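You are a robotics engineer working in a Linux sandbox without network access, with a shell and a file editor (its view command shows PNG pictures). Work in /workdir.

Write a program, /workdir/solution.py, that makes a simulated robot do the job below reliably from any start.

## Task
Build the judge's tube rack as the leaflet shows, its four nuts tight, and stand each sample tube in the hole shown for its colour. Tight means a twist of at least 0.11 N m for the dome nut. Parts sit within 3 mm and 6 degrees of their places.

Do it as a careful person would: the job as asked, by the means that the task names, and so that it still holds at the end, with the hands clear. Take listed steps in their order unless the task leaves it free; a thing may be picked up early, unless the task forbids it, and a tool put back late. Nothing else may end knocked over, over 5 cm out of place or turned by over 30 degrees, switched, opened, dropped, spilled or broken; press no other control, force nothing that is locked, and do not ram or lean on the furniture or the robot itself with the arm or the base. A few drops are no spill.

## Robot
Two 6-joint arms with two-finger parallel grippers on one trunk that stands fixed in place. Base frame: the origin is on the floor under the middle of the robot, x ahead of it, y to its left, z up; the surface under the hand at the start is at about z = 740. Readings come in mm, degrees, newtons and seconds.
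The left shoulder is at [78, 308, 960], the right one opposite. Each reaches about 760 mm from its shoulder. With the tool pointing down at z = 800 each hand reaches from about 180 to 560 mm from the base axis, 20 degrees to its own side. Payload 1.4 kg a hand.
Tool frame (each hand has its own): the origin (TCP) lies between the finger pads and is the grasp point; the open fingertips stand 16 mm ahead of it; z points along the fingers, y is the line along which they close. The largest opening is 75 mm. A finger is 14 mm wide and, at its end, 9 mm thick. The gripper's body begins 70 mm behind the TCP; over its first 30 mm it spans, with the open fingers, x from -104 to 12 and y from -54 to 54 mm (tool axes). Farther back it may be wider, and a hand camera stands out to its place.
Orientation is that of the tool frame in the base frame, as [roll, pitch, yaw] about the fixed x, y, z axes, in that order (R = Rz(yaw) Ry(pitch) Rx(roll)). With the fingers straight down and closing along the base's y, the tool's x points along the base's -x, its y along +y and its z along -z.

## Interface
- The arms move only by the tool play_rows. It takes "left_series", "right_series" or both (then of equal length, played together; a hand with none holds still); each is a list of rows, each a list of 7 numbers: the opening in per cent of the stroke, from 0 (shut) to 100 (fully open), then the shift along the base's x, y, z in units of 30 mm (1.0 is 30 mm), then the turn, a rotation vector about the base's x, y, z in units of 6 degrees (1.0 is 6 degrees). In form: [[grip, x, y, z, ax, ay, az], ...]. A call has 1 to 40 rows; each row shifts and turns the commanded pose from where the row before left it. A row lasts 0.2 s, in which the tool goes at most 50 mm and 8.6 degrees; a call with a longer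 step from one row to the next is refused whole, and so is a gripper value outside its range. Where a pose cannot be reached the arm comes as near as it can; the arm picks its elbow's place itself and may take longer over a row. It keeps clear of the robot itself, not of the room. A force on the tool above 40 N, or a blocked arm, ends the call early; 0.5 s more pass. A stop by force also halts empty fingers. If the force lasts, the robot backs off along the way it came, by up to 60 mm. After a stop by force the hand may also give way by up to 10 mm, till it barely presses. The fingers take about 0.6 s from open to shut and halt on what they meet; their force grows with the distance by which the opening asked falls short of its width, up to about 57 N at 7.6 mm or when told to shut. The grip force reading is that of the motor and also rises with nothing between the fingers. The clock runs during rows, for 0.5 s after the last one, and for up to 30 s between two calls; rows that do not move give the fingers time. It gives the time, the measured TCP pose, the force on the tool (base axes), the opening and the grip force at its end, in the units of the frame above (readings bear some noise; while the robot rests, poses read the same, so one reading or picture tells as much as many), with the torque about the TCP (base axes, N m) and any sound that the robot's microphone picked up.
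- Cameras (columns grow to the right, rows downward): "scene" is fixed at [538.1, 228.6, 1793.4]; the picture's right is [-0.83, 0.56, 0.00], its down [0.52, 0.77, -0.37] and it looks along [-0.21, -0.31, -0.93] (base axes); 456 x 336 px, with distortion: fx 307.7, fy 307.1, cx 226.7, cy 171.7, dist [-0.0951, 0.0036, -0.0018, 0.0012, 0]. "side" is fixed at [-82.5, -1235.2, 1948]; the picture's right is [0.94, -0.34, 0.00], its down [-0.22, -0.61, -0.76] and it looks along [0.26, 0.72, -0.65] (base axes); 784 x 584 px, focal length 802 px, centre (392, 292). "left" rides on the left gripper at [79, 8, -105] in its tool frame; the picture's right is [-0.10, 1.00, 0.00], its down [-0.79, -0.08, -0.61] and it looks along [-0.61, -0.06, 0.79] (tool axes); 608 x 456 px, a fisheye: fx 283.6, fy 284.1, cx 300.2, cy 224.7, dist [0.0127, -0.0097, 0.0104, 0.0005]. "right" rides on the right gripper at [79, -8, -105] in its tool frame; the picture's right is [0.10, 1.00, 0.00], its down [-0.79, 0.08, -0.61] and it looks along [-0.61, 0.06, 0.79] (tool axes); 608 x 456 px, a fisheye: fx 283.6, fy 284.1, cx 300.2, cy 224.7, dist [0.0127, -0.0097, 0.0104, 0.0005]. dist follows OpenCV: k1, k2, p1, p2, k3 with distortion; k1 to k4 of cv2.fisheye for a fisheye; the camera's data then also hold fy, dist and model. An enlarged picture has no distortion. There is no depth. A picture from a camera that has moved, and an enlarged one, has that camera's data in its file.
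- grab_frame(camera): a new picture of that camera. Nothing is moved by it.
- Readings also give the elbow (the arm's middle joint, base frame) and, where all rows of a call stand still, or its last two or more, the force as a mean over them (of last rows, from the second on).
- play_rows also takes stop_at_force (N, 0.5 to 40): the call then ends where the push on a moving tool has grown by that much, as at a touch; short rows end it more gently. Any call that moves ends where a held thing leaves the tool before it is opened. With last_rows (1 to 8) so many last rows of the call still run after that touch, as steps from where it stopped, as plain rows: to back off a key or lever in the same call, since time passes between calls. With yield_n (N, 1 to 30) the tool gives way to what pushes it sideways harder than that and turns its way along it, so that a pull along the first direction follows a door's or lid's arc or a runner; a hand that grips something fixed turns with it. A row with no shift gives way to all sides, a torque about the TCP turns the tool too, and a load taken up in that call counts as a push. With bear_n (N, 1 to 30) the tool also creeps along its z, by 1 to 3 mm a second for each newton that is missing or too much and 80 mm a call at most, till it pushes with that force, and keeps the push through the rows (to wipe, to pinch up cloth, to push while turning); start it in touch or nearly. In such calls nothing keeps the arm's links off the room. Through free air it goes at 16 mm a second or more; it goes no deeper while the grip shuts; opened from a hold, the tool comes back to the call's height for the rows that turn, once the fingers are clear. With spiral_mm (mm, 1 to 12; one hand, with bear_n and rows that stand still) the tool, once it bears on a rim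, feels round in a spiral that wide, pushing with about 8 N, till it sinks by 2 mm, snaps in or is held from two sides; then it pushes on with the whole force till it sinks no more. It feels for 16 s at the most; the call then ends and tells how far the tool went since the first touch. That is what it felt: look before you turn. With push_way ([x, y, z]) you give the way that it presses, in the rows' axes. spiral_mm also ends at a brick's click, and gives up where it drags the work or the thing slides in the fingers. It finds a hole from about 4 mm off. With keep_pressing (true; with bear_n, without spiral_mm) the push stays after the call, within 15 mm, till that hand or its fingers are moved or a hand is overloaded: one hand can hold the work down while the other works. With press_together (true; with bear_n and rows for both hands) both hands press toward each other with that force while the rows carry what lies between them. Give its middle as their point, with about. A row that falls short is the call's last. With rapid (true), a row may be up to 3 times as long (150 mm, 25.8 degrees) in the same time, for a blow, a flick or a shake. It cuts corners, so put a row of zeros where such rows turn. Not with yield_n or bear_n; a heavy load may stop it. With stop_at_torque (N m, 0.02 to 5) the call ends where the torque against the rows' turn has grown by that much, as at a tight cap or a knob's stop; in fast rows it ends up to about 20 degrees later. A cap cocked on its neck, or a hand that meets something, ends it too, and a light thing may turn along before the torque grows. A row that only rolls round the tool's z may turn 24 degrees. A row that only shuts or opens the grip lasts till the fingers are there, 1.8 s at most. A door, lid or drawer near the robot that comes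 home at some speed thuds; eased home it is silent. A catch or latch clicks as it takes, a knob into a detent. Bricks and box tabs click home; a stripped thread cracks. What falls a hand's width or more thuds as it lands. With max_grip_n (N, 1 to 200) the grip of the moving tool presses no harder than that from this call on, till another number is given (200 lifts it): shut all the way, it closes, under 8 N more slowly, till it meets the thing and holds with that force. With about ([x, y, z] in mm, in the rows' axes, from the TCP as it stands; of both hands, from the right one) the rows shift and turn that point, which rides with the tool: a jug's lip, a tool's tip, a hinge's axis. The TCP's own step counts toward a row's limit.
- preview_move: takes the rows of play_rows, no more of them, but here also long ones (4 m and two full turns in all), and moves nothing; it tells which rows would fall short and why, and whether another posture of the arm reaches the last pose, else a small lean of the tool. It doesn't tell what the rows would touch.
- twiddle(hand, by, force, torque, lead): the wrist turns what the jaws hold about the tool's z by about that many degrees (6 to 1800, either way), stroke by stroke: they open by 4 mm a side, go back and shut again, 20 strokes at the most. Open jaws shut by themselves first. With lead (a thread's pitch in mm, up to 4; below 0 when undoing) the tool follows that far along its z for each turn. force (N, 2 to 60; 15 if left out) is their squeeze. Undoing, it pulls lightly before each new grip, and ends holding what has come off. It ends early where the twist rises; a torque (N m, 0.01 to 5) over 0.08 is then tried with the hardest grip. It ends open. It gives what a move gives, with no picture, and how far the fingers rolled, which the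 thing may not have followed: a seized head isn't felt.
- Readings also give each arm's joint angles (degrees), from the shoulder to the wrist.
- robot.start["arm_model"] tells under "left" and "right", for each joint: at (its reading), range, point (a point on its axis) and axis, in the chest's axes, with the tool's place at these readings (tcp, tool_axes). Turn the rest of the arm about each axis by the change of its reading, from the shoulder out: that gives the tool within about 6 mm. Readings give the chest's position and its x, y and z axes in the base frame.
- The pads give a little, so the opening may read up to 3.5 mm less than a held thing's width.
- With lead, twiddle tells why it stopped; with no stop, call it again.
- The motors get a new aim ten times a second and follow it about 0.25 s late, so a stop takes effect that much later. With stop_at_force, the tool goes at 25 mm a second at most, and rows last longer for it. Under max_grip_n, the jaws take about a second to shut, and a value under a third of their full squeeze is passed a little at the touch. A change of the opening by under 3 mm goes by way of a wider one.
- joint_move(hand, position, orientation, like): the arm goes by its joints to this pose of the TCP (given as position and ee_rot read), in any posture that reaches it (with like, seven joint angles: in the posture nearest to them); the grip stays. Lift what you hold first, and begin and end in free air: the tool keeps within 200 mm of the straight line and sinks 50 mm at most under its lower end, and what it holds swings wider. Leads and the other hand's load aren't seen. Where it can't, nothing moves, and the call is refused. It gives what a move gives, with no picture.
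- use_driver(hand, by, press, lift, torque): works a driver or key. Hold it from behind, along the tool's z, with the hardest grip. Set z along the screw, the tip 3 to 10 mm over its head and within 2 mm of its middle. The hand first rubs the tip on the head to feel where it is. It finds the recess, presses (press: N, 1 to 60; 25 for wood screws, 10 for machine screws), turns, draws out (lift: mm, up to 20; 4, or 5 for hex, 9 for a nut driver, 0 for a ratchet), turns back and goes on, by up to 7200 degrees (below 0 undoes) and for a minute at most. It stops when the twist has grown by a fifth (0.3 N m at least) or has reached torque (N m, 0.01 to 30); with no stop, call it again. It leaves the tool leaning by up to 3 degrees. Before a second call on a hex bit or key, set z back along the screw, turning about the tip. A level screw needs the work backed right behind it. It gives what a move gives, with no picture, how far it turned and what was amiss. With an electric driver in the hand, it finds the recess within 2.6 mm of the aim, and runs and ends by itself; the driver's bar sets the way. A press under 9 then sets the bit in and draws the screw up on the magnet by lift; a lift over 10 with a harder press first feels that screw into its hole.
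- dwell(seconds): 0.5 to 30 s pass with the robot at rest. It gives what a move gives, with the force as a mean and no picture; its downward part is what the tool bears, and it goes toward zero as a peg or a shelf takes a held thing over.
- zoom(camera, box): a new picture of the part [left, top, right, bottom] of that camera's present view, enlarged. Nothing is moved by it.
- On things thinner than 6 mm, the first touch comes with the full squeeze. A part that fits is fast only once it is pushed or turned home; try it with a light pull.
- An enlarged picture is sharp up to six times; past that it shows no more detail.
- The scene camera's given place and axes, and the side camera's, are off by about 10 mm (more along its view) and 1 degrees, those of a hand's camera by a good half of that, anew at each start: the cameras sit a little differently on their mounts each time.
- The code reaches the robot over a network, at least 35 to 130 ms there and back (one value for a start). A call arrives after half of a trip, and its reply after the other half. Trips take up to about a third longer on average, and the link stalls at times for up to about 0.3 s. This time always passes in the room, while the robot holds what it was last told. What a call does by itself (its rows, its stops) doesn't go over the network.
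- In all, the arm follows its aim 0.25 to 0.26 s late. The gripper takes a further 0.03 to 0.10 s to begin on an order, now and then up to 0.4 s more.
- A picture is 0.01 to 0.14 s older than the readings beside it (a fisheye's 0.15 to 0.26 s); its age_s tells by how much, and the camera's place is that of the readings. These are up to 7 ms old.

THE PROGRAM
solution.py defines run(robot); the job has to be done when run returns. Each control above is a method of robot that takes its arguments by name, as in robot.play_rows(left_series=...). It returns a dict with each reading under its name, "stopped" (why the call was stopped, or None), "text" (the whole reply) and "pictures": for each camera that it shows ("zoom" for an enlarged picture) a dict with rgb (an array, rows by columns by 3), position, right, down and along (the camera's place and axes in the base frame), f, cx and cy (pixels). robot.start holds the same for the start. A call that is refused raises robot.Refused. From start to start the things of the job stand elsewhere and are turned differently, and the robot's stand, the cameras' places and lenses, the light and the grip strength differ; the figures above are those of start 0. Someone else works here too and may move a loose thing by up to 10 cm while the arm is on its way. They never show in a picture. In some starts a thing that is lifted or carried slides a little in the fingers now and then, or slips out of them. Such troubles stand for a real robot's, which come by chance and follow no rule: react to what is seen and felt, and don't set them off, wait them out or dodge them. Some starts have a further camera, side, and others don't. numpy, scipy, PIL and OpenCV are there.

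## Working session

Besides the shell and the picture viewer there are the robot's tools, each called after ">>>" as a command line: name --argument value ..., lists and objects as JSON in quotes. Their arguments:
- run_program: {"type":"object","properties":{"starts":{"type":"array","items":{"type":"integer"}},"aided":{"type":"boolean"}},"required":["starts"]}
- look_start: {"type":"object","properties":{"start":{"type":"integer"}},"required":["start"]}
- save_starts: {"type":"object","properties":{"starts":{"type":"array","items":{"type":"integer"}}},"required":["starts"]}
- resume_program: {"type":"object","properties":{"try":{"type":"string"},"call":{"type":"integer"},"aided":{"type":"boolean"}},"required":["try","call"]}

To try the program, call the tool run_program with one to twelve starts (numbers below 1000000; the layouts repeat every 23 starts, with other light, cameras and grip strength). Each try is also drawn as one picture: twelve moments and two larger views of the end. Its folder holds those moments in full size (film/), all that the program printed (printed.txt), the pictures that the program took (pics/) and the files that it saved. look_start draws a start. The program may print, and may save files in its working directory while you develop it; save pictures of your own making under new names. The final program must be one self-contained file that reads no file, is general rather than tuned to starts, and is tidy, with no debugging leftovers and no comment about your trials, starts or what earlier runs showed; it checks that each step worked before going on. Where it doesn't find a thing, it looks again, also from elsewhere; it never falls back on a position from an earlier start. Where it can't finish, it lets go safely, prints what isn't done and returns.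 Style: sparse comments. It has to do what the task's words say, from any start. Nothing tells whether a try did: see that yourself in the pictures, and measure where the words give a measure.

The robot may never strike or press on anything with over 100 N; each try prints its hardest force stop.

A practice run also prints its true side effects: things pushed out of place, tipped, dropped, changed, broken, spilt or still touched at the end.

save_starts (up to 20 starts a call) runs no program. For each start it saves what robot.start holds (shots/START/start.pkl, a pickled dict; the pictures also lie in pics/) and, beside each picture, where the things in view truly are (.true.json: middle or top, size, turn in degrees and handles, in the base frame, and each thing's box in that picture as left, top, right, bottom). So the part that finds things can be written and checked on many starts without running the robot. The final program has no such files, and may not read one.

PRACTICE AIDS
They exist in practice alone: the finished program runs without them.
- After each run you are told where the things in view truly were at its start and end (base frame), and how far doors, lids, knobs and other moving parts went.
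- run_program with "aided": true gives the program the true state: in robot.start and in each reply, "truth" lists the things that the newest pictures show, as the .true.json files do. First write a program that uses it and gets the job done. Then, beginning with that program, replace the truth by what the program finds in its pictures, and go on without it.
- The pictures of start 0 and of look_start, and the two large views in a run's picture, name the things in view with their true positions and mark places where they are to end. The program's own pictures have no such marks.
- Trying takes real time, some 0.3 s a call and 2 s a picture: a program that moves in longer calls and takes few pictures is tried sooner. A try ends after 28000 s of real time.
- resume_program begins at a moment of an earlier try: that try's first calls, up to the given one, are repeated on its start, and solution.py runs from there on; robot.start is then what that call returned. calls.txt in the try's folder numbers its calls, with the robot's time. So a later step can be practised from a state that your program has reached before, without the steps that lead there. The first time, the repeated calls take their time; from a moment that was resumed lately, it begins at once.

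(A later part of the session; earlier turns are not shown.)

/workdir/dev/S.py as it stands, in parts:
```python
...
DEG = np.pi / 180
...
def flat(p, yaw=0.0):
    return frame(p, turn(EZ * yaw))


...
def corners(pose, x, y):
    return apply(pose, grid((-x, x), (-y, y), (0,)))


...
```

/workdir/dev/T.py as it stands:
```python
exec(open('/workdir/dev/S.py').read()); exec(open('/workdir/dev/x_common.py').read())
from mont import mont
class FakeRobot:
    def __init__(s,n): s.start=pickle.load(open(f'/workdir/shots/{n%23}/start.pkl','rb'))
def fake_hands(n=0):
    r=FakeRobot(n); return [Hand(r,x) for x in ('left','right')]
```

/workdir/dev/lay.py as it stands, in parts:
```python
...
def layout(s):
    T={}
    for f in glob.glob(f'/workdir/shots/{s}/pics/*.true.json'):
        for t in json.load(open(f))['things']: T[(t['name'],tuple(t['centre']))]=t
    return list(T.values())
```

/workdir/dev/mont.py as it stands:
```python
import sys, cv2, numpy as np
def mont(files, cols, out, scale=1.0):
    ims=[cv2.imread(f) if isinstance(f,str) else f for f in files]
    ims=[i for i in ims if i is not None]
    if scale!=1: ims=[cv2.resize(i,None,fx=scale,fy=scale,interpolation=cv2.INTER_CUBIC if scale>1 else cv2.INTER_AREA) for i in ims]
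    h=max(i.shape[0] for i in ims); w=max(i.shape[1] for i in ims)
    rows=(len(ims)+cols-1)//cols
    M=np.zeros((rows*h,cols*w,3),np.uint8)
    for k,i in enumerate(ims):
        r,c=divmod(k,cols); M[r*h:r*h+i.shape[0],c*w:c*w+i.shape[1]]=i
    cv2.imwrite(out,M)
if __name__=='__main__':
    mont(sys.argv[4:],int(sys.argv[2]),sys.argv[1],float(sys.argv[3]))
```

```bash
cd /workdir
cat dev/lay.py dev/t_plan.py dev/t_scene.py dev/par.sh; ls dev
```

```text
import json,glob,numpy as np
def layout(s):
    T={}
    for f in glob.glob(f'/workdir/shots/{s}/pics/*.true.json'):
        for t in json.load(open(f))['things']: T[(t['name'],tuple(t['centre']))]=t
    return list(T.values())
from T import *
import sys
def scene(n):
    sc,scaled=pickle.load(open(f'scene{n}.pkl','rb')); hands=fake_hands()
    for h,s in zip(hands,scaled): h.model.set(s)
    return sc,hands
def lean(M): return np.degrees(np.arctan2(-M[2,0],-M[2,2]))
if __name__=='__main__':
  for n in map(int,sys.argv[1:]):
    sc,hands=scene(n); t0=time.time(); out=[]
    for kind,z,drops in (('short',0,(0,15,30,45)),('plate',18,(0,)),('long',18,(0,15)),('plate',60,(0,)),('nut',60,(0,)),('tube',0,(1,6,12))):
        seats=[frame(EZ*z)] if kind=='plate' else [frame(c+EZ*z) for c in (HOLES if kind=='tube' else RODS)]
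        row=kind+':'
        for seat in seats:
            ts=[t for t in sc.loose if t.kind==kind]
            if not ts: continue
            t=min(ts,key=lambda t:t.place[0])
            p=plan_move(hands,t,sc.relief(t),Goal(sc,t,seat,True,drops))
            row+=' %s%.0f/%.1f'%(p.hand.name[0],lean(p.hold.tool),p.cost) if p.hand else ' X(%.0f,%.0f)'%tuple(t.place[:2])
            sc.loose.remove(t); sc.rack.parts.append(Thing(kind,seat))
        out.append(row)
    print(n,sc.rack.place[:2].round(),'t%.0f'%(time.time()-t0),' '.join(out))
from T import *
import sys
from lay import layout
for n in map(int,sys.argv[1:]):
    hands=fake_hands(); pics=[fat(d,hands) for d in pickle.load(open(f'../runs/019_start{n}/log.pkl','rb'))]
    t0=time.time(); cal=Calibration(hands); cal.begin(pics); sc=Scene()
    cal.refine(pics,sc.take_in_slabs(pics),10); sc.take_in_rest(pics)
    print(n,'t%.0f'%(time.time()-t0),sc.complete(),' '.join('%s%.0f'%(t.kind[0],100*t.score if t.kind!='plate' else t.place[2]) for t in sc.loose),'|',' '.join('%s%.0f'%(t.kind[0],100*t.score) for t in sc.leads),len(sc.stand),len(sc.block))
    pickle.dump((sc,[h.model.scaled for h in hands]),open(f'scene{n}.pkl','wb'))
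    z=sc.relief().z.T[140:520,130:720][::-1,::-1]; cv2.imwrite(f'leaf{n}.png',cv2.applyColorMap(np.uint8(np.clip(np.sqrt(z-740)*22,0,255)),cv2.COLORMAP_TURBO))
import resource; print(resource.getrusage(0).ru_maxrss/1e3)
export OMP_NUM_THREADS=1 OPENBLAS_NUM_THREADS=1; (python3 $1 23 26 27 28 30 35 > o1.txt 2>&1 &  python3 $1 36 37 38 40 42 45 > o2.txt 2>&1; wait); cat o1.txt o2.txt
S.py
T.py
build.py
cal0.pkl
cal0.py
cal1.pkl
cal1.py
cal23.pkl
cal26.pkl
cal27.pkl
cal28.pkl
cal30.pkl
cal35.pkl
cal36.pkl
cal37.pkl
cal38.pkl
cal40.pkl
cal42.pkl
cal45.pkl
cal7.pkl
cands.pkl
fing0.py
fing1.py
geo0.py
geo1.py
geo2.py
hand0.py
hand1.py
kin0.py
lay.py
leaf23.png
leaf26.png
leaf27.png
leaf28.png
leaf30.png
leaf35.png
leaf36.png
leaf37.png
leaf38.png
leaf40.png
leaf42.png
leaf45.png
lib0.py
m.png
m1.png
m13.png
m15.png
m2.png
m3.png
m9.png
mont.py
mos23.png
mos26.png
mos27.png
mos28.png
mos30.png
mos35.png
mos36.png
mos37.png
mos38.png
mos40.png
mos42.png
mos45.png
o1.txt
o2.txt
par.sh
rows23.pkl
rows26.pkl
rows27.pkl
rows28.pkl
rows30.pkl
rows36.pkl
scaled1.pkl
scaled13.pkl
scaled15.pkl
scaled2.pkl
scaled9.pkl
scene23.pkl
scene26.pkl
scene27.pkl
scene28.pkl
scene30.pkl
scene35.pkl
scene36.pkl
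scene37.pkl
scene38.pkl
scene40.pkl
scene42.pkl
scene45.pkl
state1.pkl
state13.pkl
state15.pkl
state2.pkl
t_board.py
t_boot.py
t_cal.py
t_geo.py
t_leaf.py
t_mos.py
t_parts.py
t_plan.py
t_scene.py
t_small.py
t_tmp.py
t_tmp2.py
t_v.py
t_views.py
t_views2.py
tab.py
v.png
vis0.py
x_a.py
x_b.py
x_c.py
x_common.py
x_d.py
x_dev.py
x_e.py
x_f.py
x_g.py
x_h.py
x_i.py
x_j.py
x_k.py
x_l.py
x_m.py
x_parts.py
x_survey.py
```

```bash
cd /workdir/dev; cat T.py; cat > t_lay.py <<'E'
from T import *
from lay import layout
from mont import mont
ims=[]
for s in range(23):
    im=np.full((330,520,3),255,np.uint8); px=lambda P: np.int32(np.c_[260-np.asarray(P)[:,1]*.42,360-np.asarray(P)[:,0]*.42])
    for sy in (300,-300): cv2.circle(im,px([(60,sy)])[0],int(470*.42),(200,200,255),1)
    for t in layout(s):
        n=t['name']; c=np.array(t['centre']); M=flat(c,t.get('yaw',t.get('turn',0))*DEG)
        if 'base' in n: cv2.fillConvexPoly(im,cv2.convexHull(px(corners(M,74,36))),(0,0,200))
        elif 'plate' in n: cv2.fillConvexPoly(im,cv2.convexHull(px(corners(M,74,29))),(60,60,60))
        else: cv2.circle(im,px([c])[0],4,(0,160,0) if 'tube' in n else (255,0,0) if 'short' in n else (200,0,200) if 'long' in n else (0,180,255),-1)
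    cv2.putText(im,str(s),(5,20),0,.7,(0,0,0),2); cv2.rectangle(im,(0,0),(519,329),0); ims.append(im)
print(layout(0)[0])
mont(ims,5,'v.png',.72)
E
python3 t_lay.py
```

```text
exec(open('/workdir/dev/S.py').read()); exec(open('/workdir/dev/x_common.py').read())
from mont import mont
class FakeRobot:
    def __init__(s,n): s.start=pickle.load(open(f'/workdir/shots/{n%23}/start.pkl','rb'))
def fake_hands(n=0):
    r=FakeRobot(n); return [Hand(r,x) for x in ('left','right')]
{'name': 'rack base', 'centre': [318.0, -94.0, 779.0], 'size': [148.0, 72.0, 79.0], 'yaw': 54.0, 'tilt': 0, 'foot_top_z': [740.0, 819.0], 'box': [-29, 117, 62, 212]}
```

View /workdir/dev/v.png

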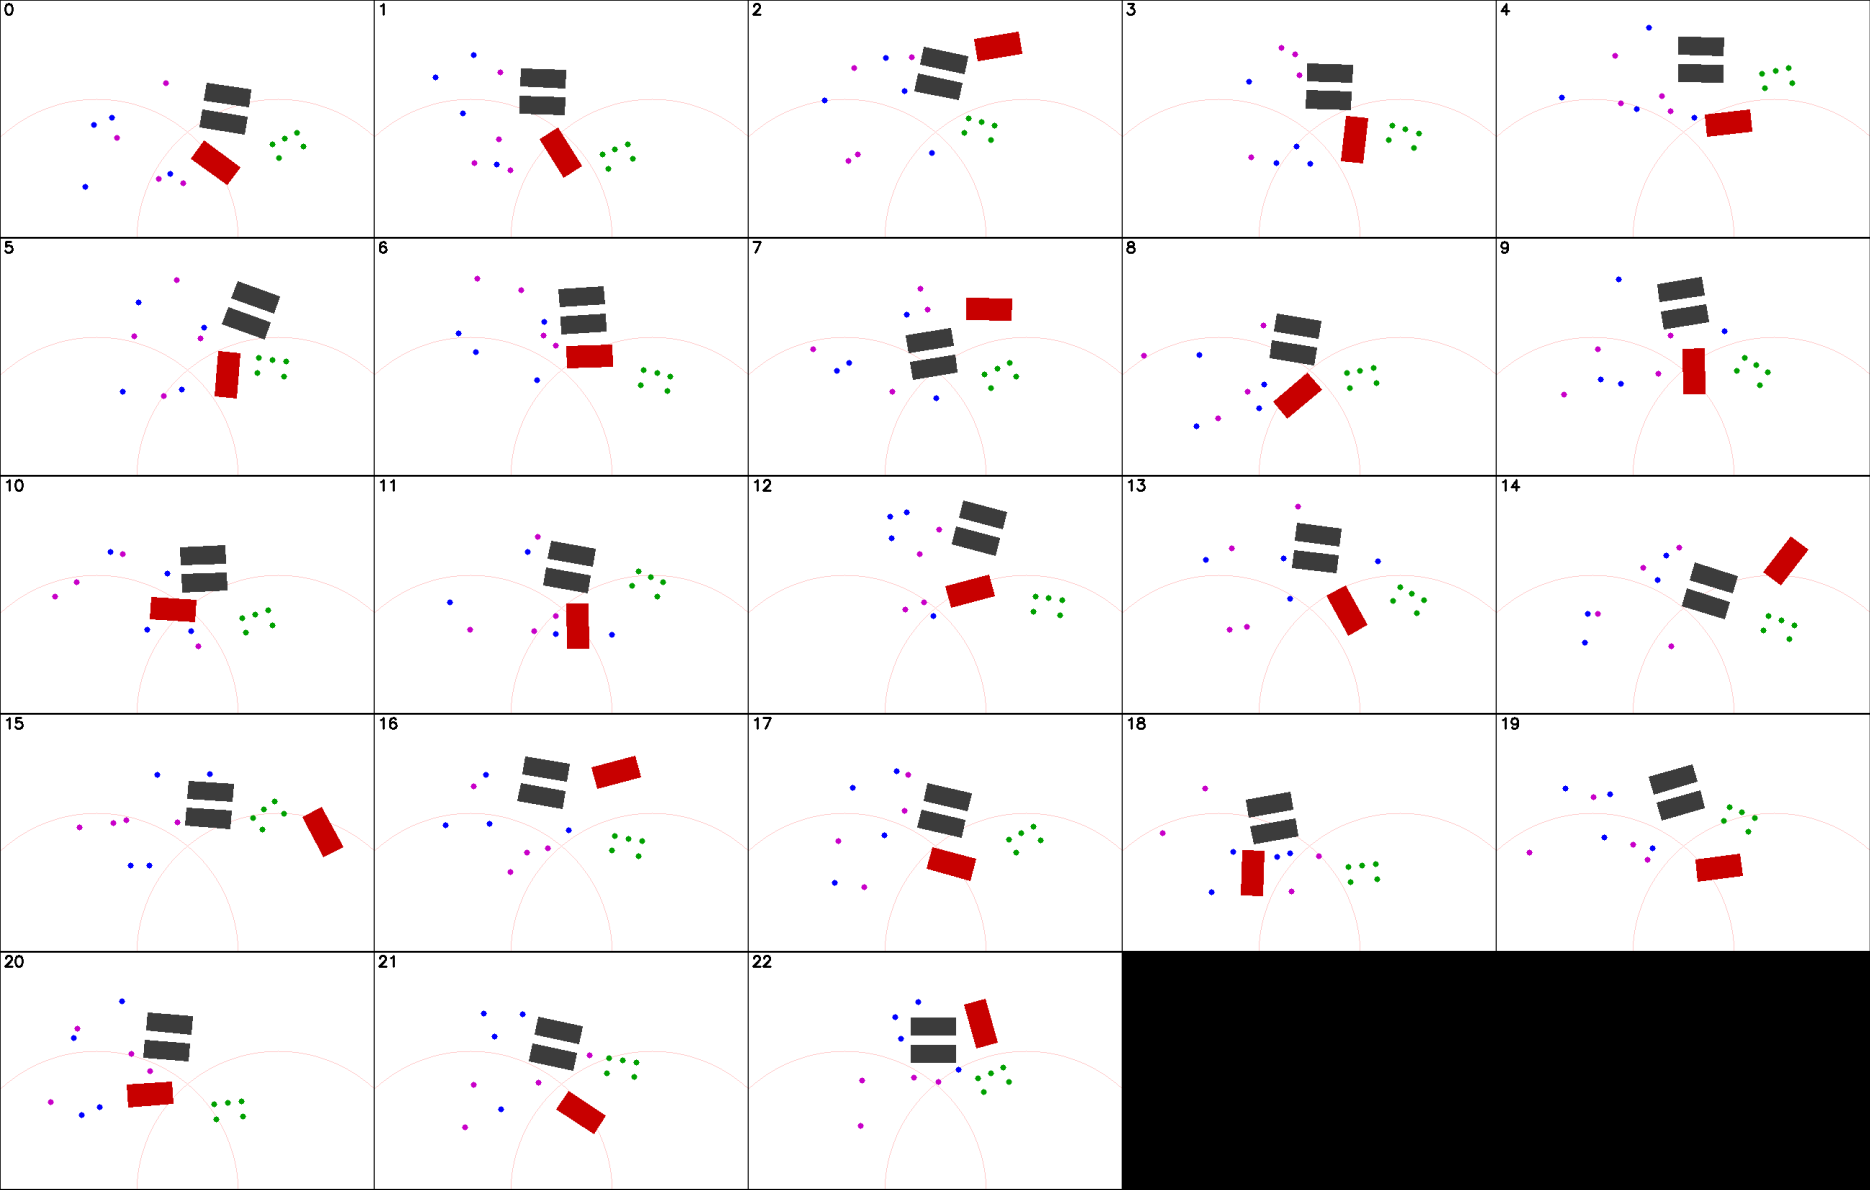

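```bash
cd /workdir; ls runs; sed -n '/^def run/,$p' runs/016_start*/solution.py; cat runs/016_start*/printed.txt | cut -c1-220 | head -40
```

```text
002_start1
004_start1
005_start1
006_start0
006_start1
006_start7
007_start10
008_start1
009_start1
009_start13
009_start15
009_start2
009_start9
010_start1
011_start1
012_start1
013_start1
014_start1
015_start2
016_start2
017_start1
018_start1
019_start23
019_start26
019_start27
019_start28
019_start30
019_start35
019_start36
019_start37
019_start38
019_start40
019_start42
019_start45
020_start23
021_start26
022_start26
023_start26
024_start26
025_start26
def run(robot):
    hands, st = load_state('/workdir/dev/state2.pkl', robot); L, R = hands
    for h in hands: h.read(robot.start); h.aim = h.reading
    h = R; relief = Relief()
    near, far, base = [M for k, M in st['marks']]
    relief.block(grid((400, 560), (-260, -60)), 860)
    for c in RODS: relief.post(apply(base, c), 3, 819)
    rod = min(RODS, key=lambda c: norm(apply(base, c) - (60, -400, 750)))
    p = apply(base, rod + EZ * 52); print('rod', p)
    heading = np.arctan2(p[1] + 300, p[0] - 60)
    for lean in (30, 40, 50, 60):
        g = frame(p, facing(heading, lean * DEG)); print(lean, h.model.guess(shifted(g, EZ * 60))[1])
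    Rg = facing(heading, 45 * DEG)
    at = lambda z: frame(apply(base, rod + EZ * (50 + z)), Rg) @ frame((0, 0, -6))
    h.grip = 30
    travel(h, at(55), relief); base, f = refit(h, base, base_outline)
    h.glide(at(30)); h.trim(at(30)); base, f = refit(h, base, base_outline)
    h.glide(at(0)); h.trim(at(0)); say('down', h)
    h.fingers(0, 60); say('shut', h); held = inv(h.tool) @ base
    h.onward(shifted(h.tool, EZ * 25)); say('up', h)
    P, f = refit(h, h.tool @ held, base_outline, 'held', (3, 3, 3, 4, 4, 3))
    note('held z', h.zoom(f.project(P[:3, 3]), 400))
    goal = flat((560, -400, BASE_TOP + 25), yaw_of(base) - 40 * DEG)
    h.glide(goal @ inv(held)); say('moved', h)
    P, f = refit(h, h.tool @ held, base_outline, 'held', (3, 3, 3, 4, 4, 3))
    print('left', h.feel(shifted(goal, -EZ * 26) @ inv(held))); say('set', h)
    h.fingers(30); h.glide(shifted(h.tool, EZ * 50))
    P, f = refit(h, shifted(goal, -EZ * 25), base_outline, 'placed')
rod [ 678.32 -285.    803.  ]
30 17.090878633682394
40 -24.765768882383156
50 -64.24915949900208
60 -99.32263989652023
fit [ 0.06  1.77  0.65 -1.8  -0.09  0.05] [0.87 1.  ]
fit [-0.06  0.14 -0.77 -0.59  0.15 -0.38] [0.86 1.  ]
down t114 [ 669.8 -285.5  803.9] F [-0.3 -0.4  1.2] M [0.0, 0.02, 0.0] op 30.6 0.1 
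shut t115 [ 669.7 -285.   804. ] F [4.  0.3 2.5] M [0.05, 0.34, 0.05] op 4.0 57.2 
up t117 [ 657.9 -287.6  811.7] F [-0.4  0.1 -7.1] M [-0.21, -0.06, -0.01] op 4.1 57.0 
held [-1.69 -1.55 -1.76 -3.42  0.89 -3.27] [0.71 0.92]
moved t121 [ 492.  -435.5  818.6] F [ 3.  -0.8 -6.8] M [-0.22, 0.21, -0.01] op 4.1 57.0 
held [-1.55 -1.46 -1.16 -1.96  0.8  -2.92] [0.64 0.92]
left 0.0
set t125 [ 507.9 -441.9  805.3] F [ 0.6 -0.9 -1.9] M [0.08, -0.24, -0.1] op 3.5 57.1 
placed [-1.94  0.03 -1.28 -1.45  0.28 -0.65] [0.87 1.  ]
```

```bash
cd /workdir; tail -25 runs/020_start23/log.txt | cut -c1-200; tail -8 runs/020_start23/calls.txt; ls runs/020_start23 runs/020_start23/film
```

```text
   93 CHECKPOINT c0 time 93.4 cpu 27
   93 PLAN short [290.  53. 740.] left 0.7765788357556793
  123    l pick.travel [286.2  54.5 818.1] lag [-1.8 -0.2 -1.9] F [-2.  2.  0.] Mz -0.04 op 29.6 
  124    l run.pick [286.3  54.5 818.3] lag [-1.8 -0.2 -1.9] F [-0.  2. -0.] Mz 0.02 op 29.6 
  124  fit001 examine.examine_part pic0 0.83 [-0.4  0.4  0.4  0.  -0.   0. ]
  124  fit002 examine.examine_part pic0 0.25 [ 0.8  0.1 -0.   0.  -0.  -0. ]
  124  fit003 examine.examine_part pic0 0.43 [-0.9  1.  -0.1  0.   0.   3.5]
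  125    l glide.line [287.9  55.7 818.2] lag [-1.  -0.8 -2.2] F [ 0. -2.  1.] Mz 0.02 op 29.6 
  127    l glide.line [286.7  55.1 782.1] lag [-2.2 -1.3 -0.3] F [-1.  0.  1.] Mz 0.00 op 29.6 
  128    l onward.line [288.8  57.4 780.4] lag [-2.3 -0.3 -2.3] F [ 1. -2. -1.] Mz -0.01 op 29.6 
  129    l onward.line [289.5  56.4 782.4] lag [-1.8 -0.4 -2.4] F [ 0. -0. -2.] Mz 0.03 op 29.6 
  131    l onward.line [289.9  56.3 763.9] lag [-0.8 -0.5  1.1] F [0. 0. 0.] Mz 0.00 op 29.6 
  132    l onward.line [289.   56.4 760.2] lag [-0.7 -0.6  0.8] F [-0. -0.  5.] Mz -0.01 op 29.6 
  133    l onward.line [289.6  56.9 760.2] lag [ 0.  -0.1  0.6] F [-0.  1.  4.] Mz -0.01 op 29.6 
  135    l pick.fingers [289.4  56.7 760. ] lag [-0.6 -0.6  0.4] F [ 0. -2.  5.] Mz -0.01 op 10.4 
  136    l glide.line [290.1  56.  778.6] lag [ 0.8 -0.8 -1.5] F [-0. -1. -1.] Mz 0.00 op 10.4 
  140    l hover.travel [ 304.8 -146.3  901.4] lag [ 6.7  6.5 41.8] F [ 3. -6. -0.] Mz 0.03 op 0.2 stopped in row 14 (left hand): the held thing left the tool; the commanded pose is now the measured o
68 128.7 s play_rows
69 130.7 s play_rows
70 131.7 s play_rows
71 132.7 s play_rows
72 134.7 s play_rows
73 136.1 s play_rows
74 136.6 s preview_move
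75 139.9 s play_rows
runs/020_start23:
c0.pkl
calls.txt
film
film.png
fits
log.txt
pics
printed.txt
shots
solution.py

runs/020_start23/film:
00_0s.png
01_14s.png
02_25s.png
03_31s.png
04_43s.png
05_55s.png
06_67s.png
07_79s.png
08_93s.png
09_119s.png
10_133s.png
11_140s.png
```

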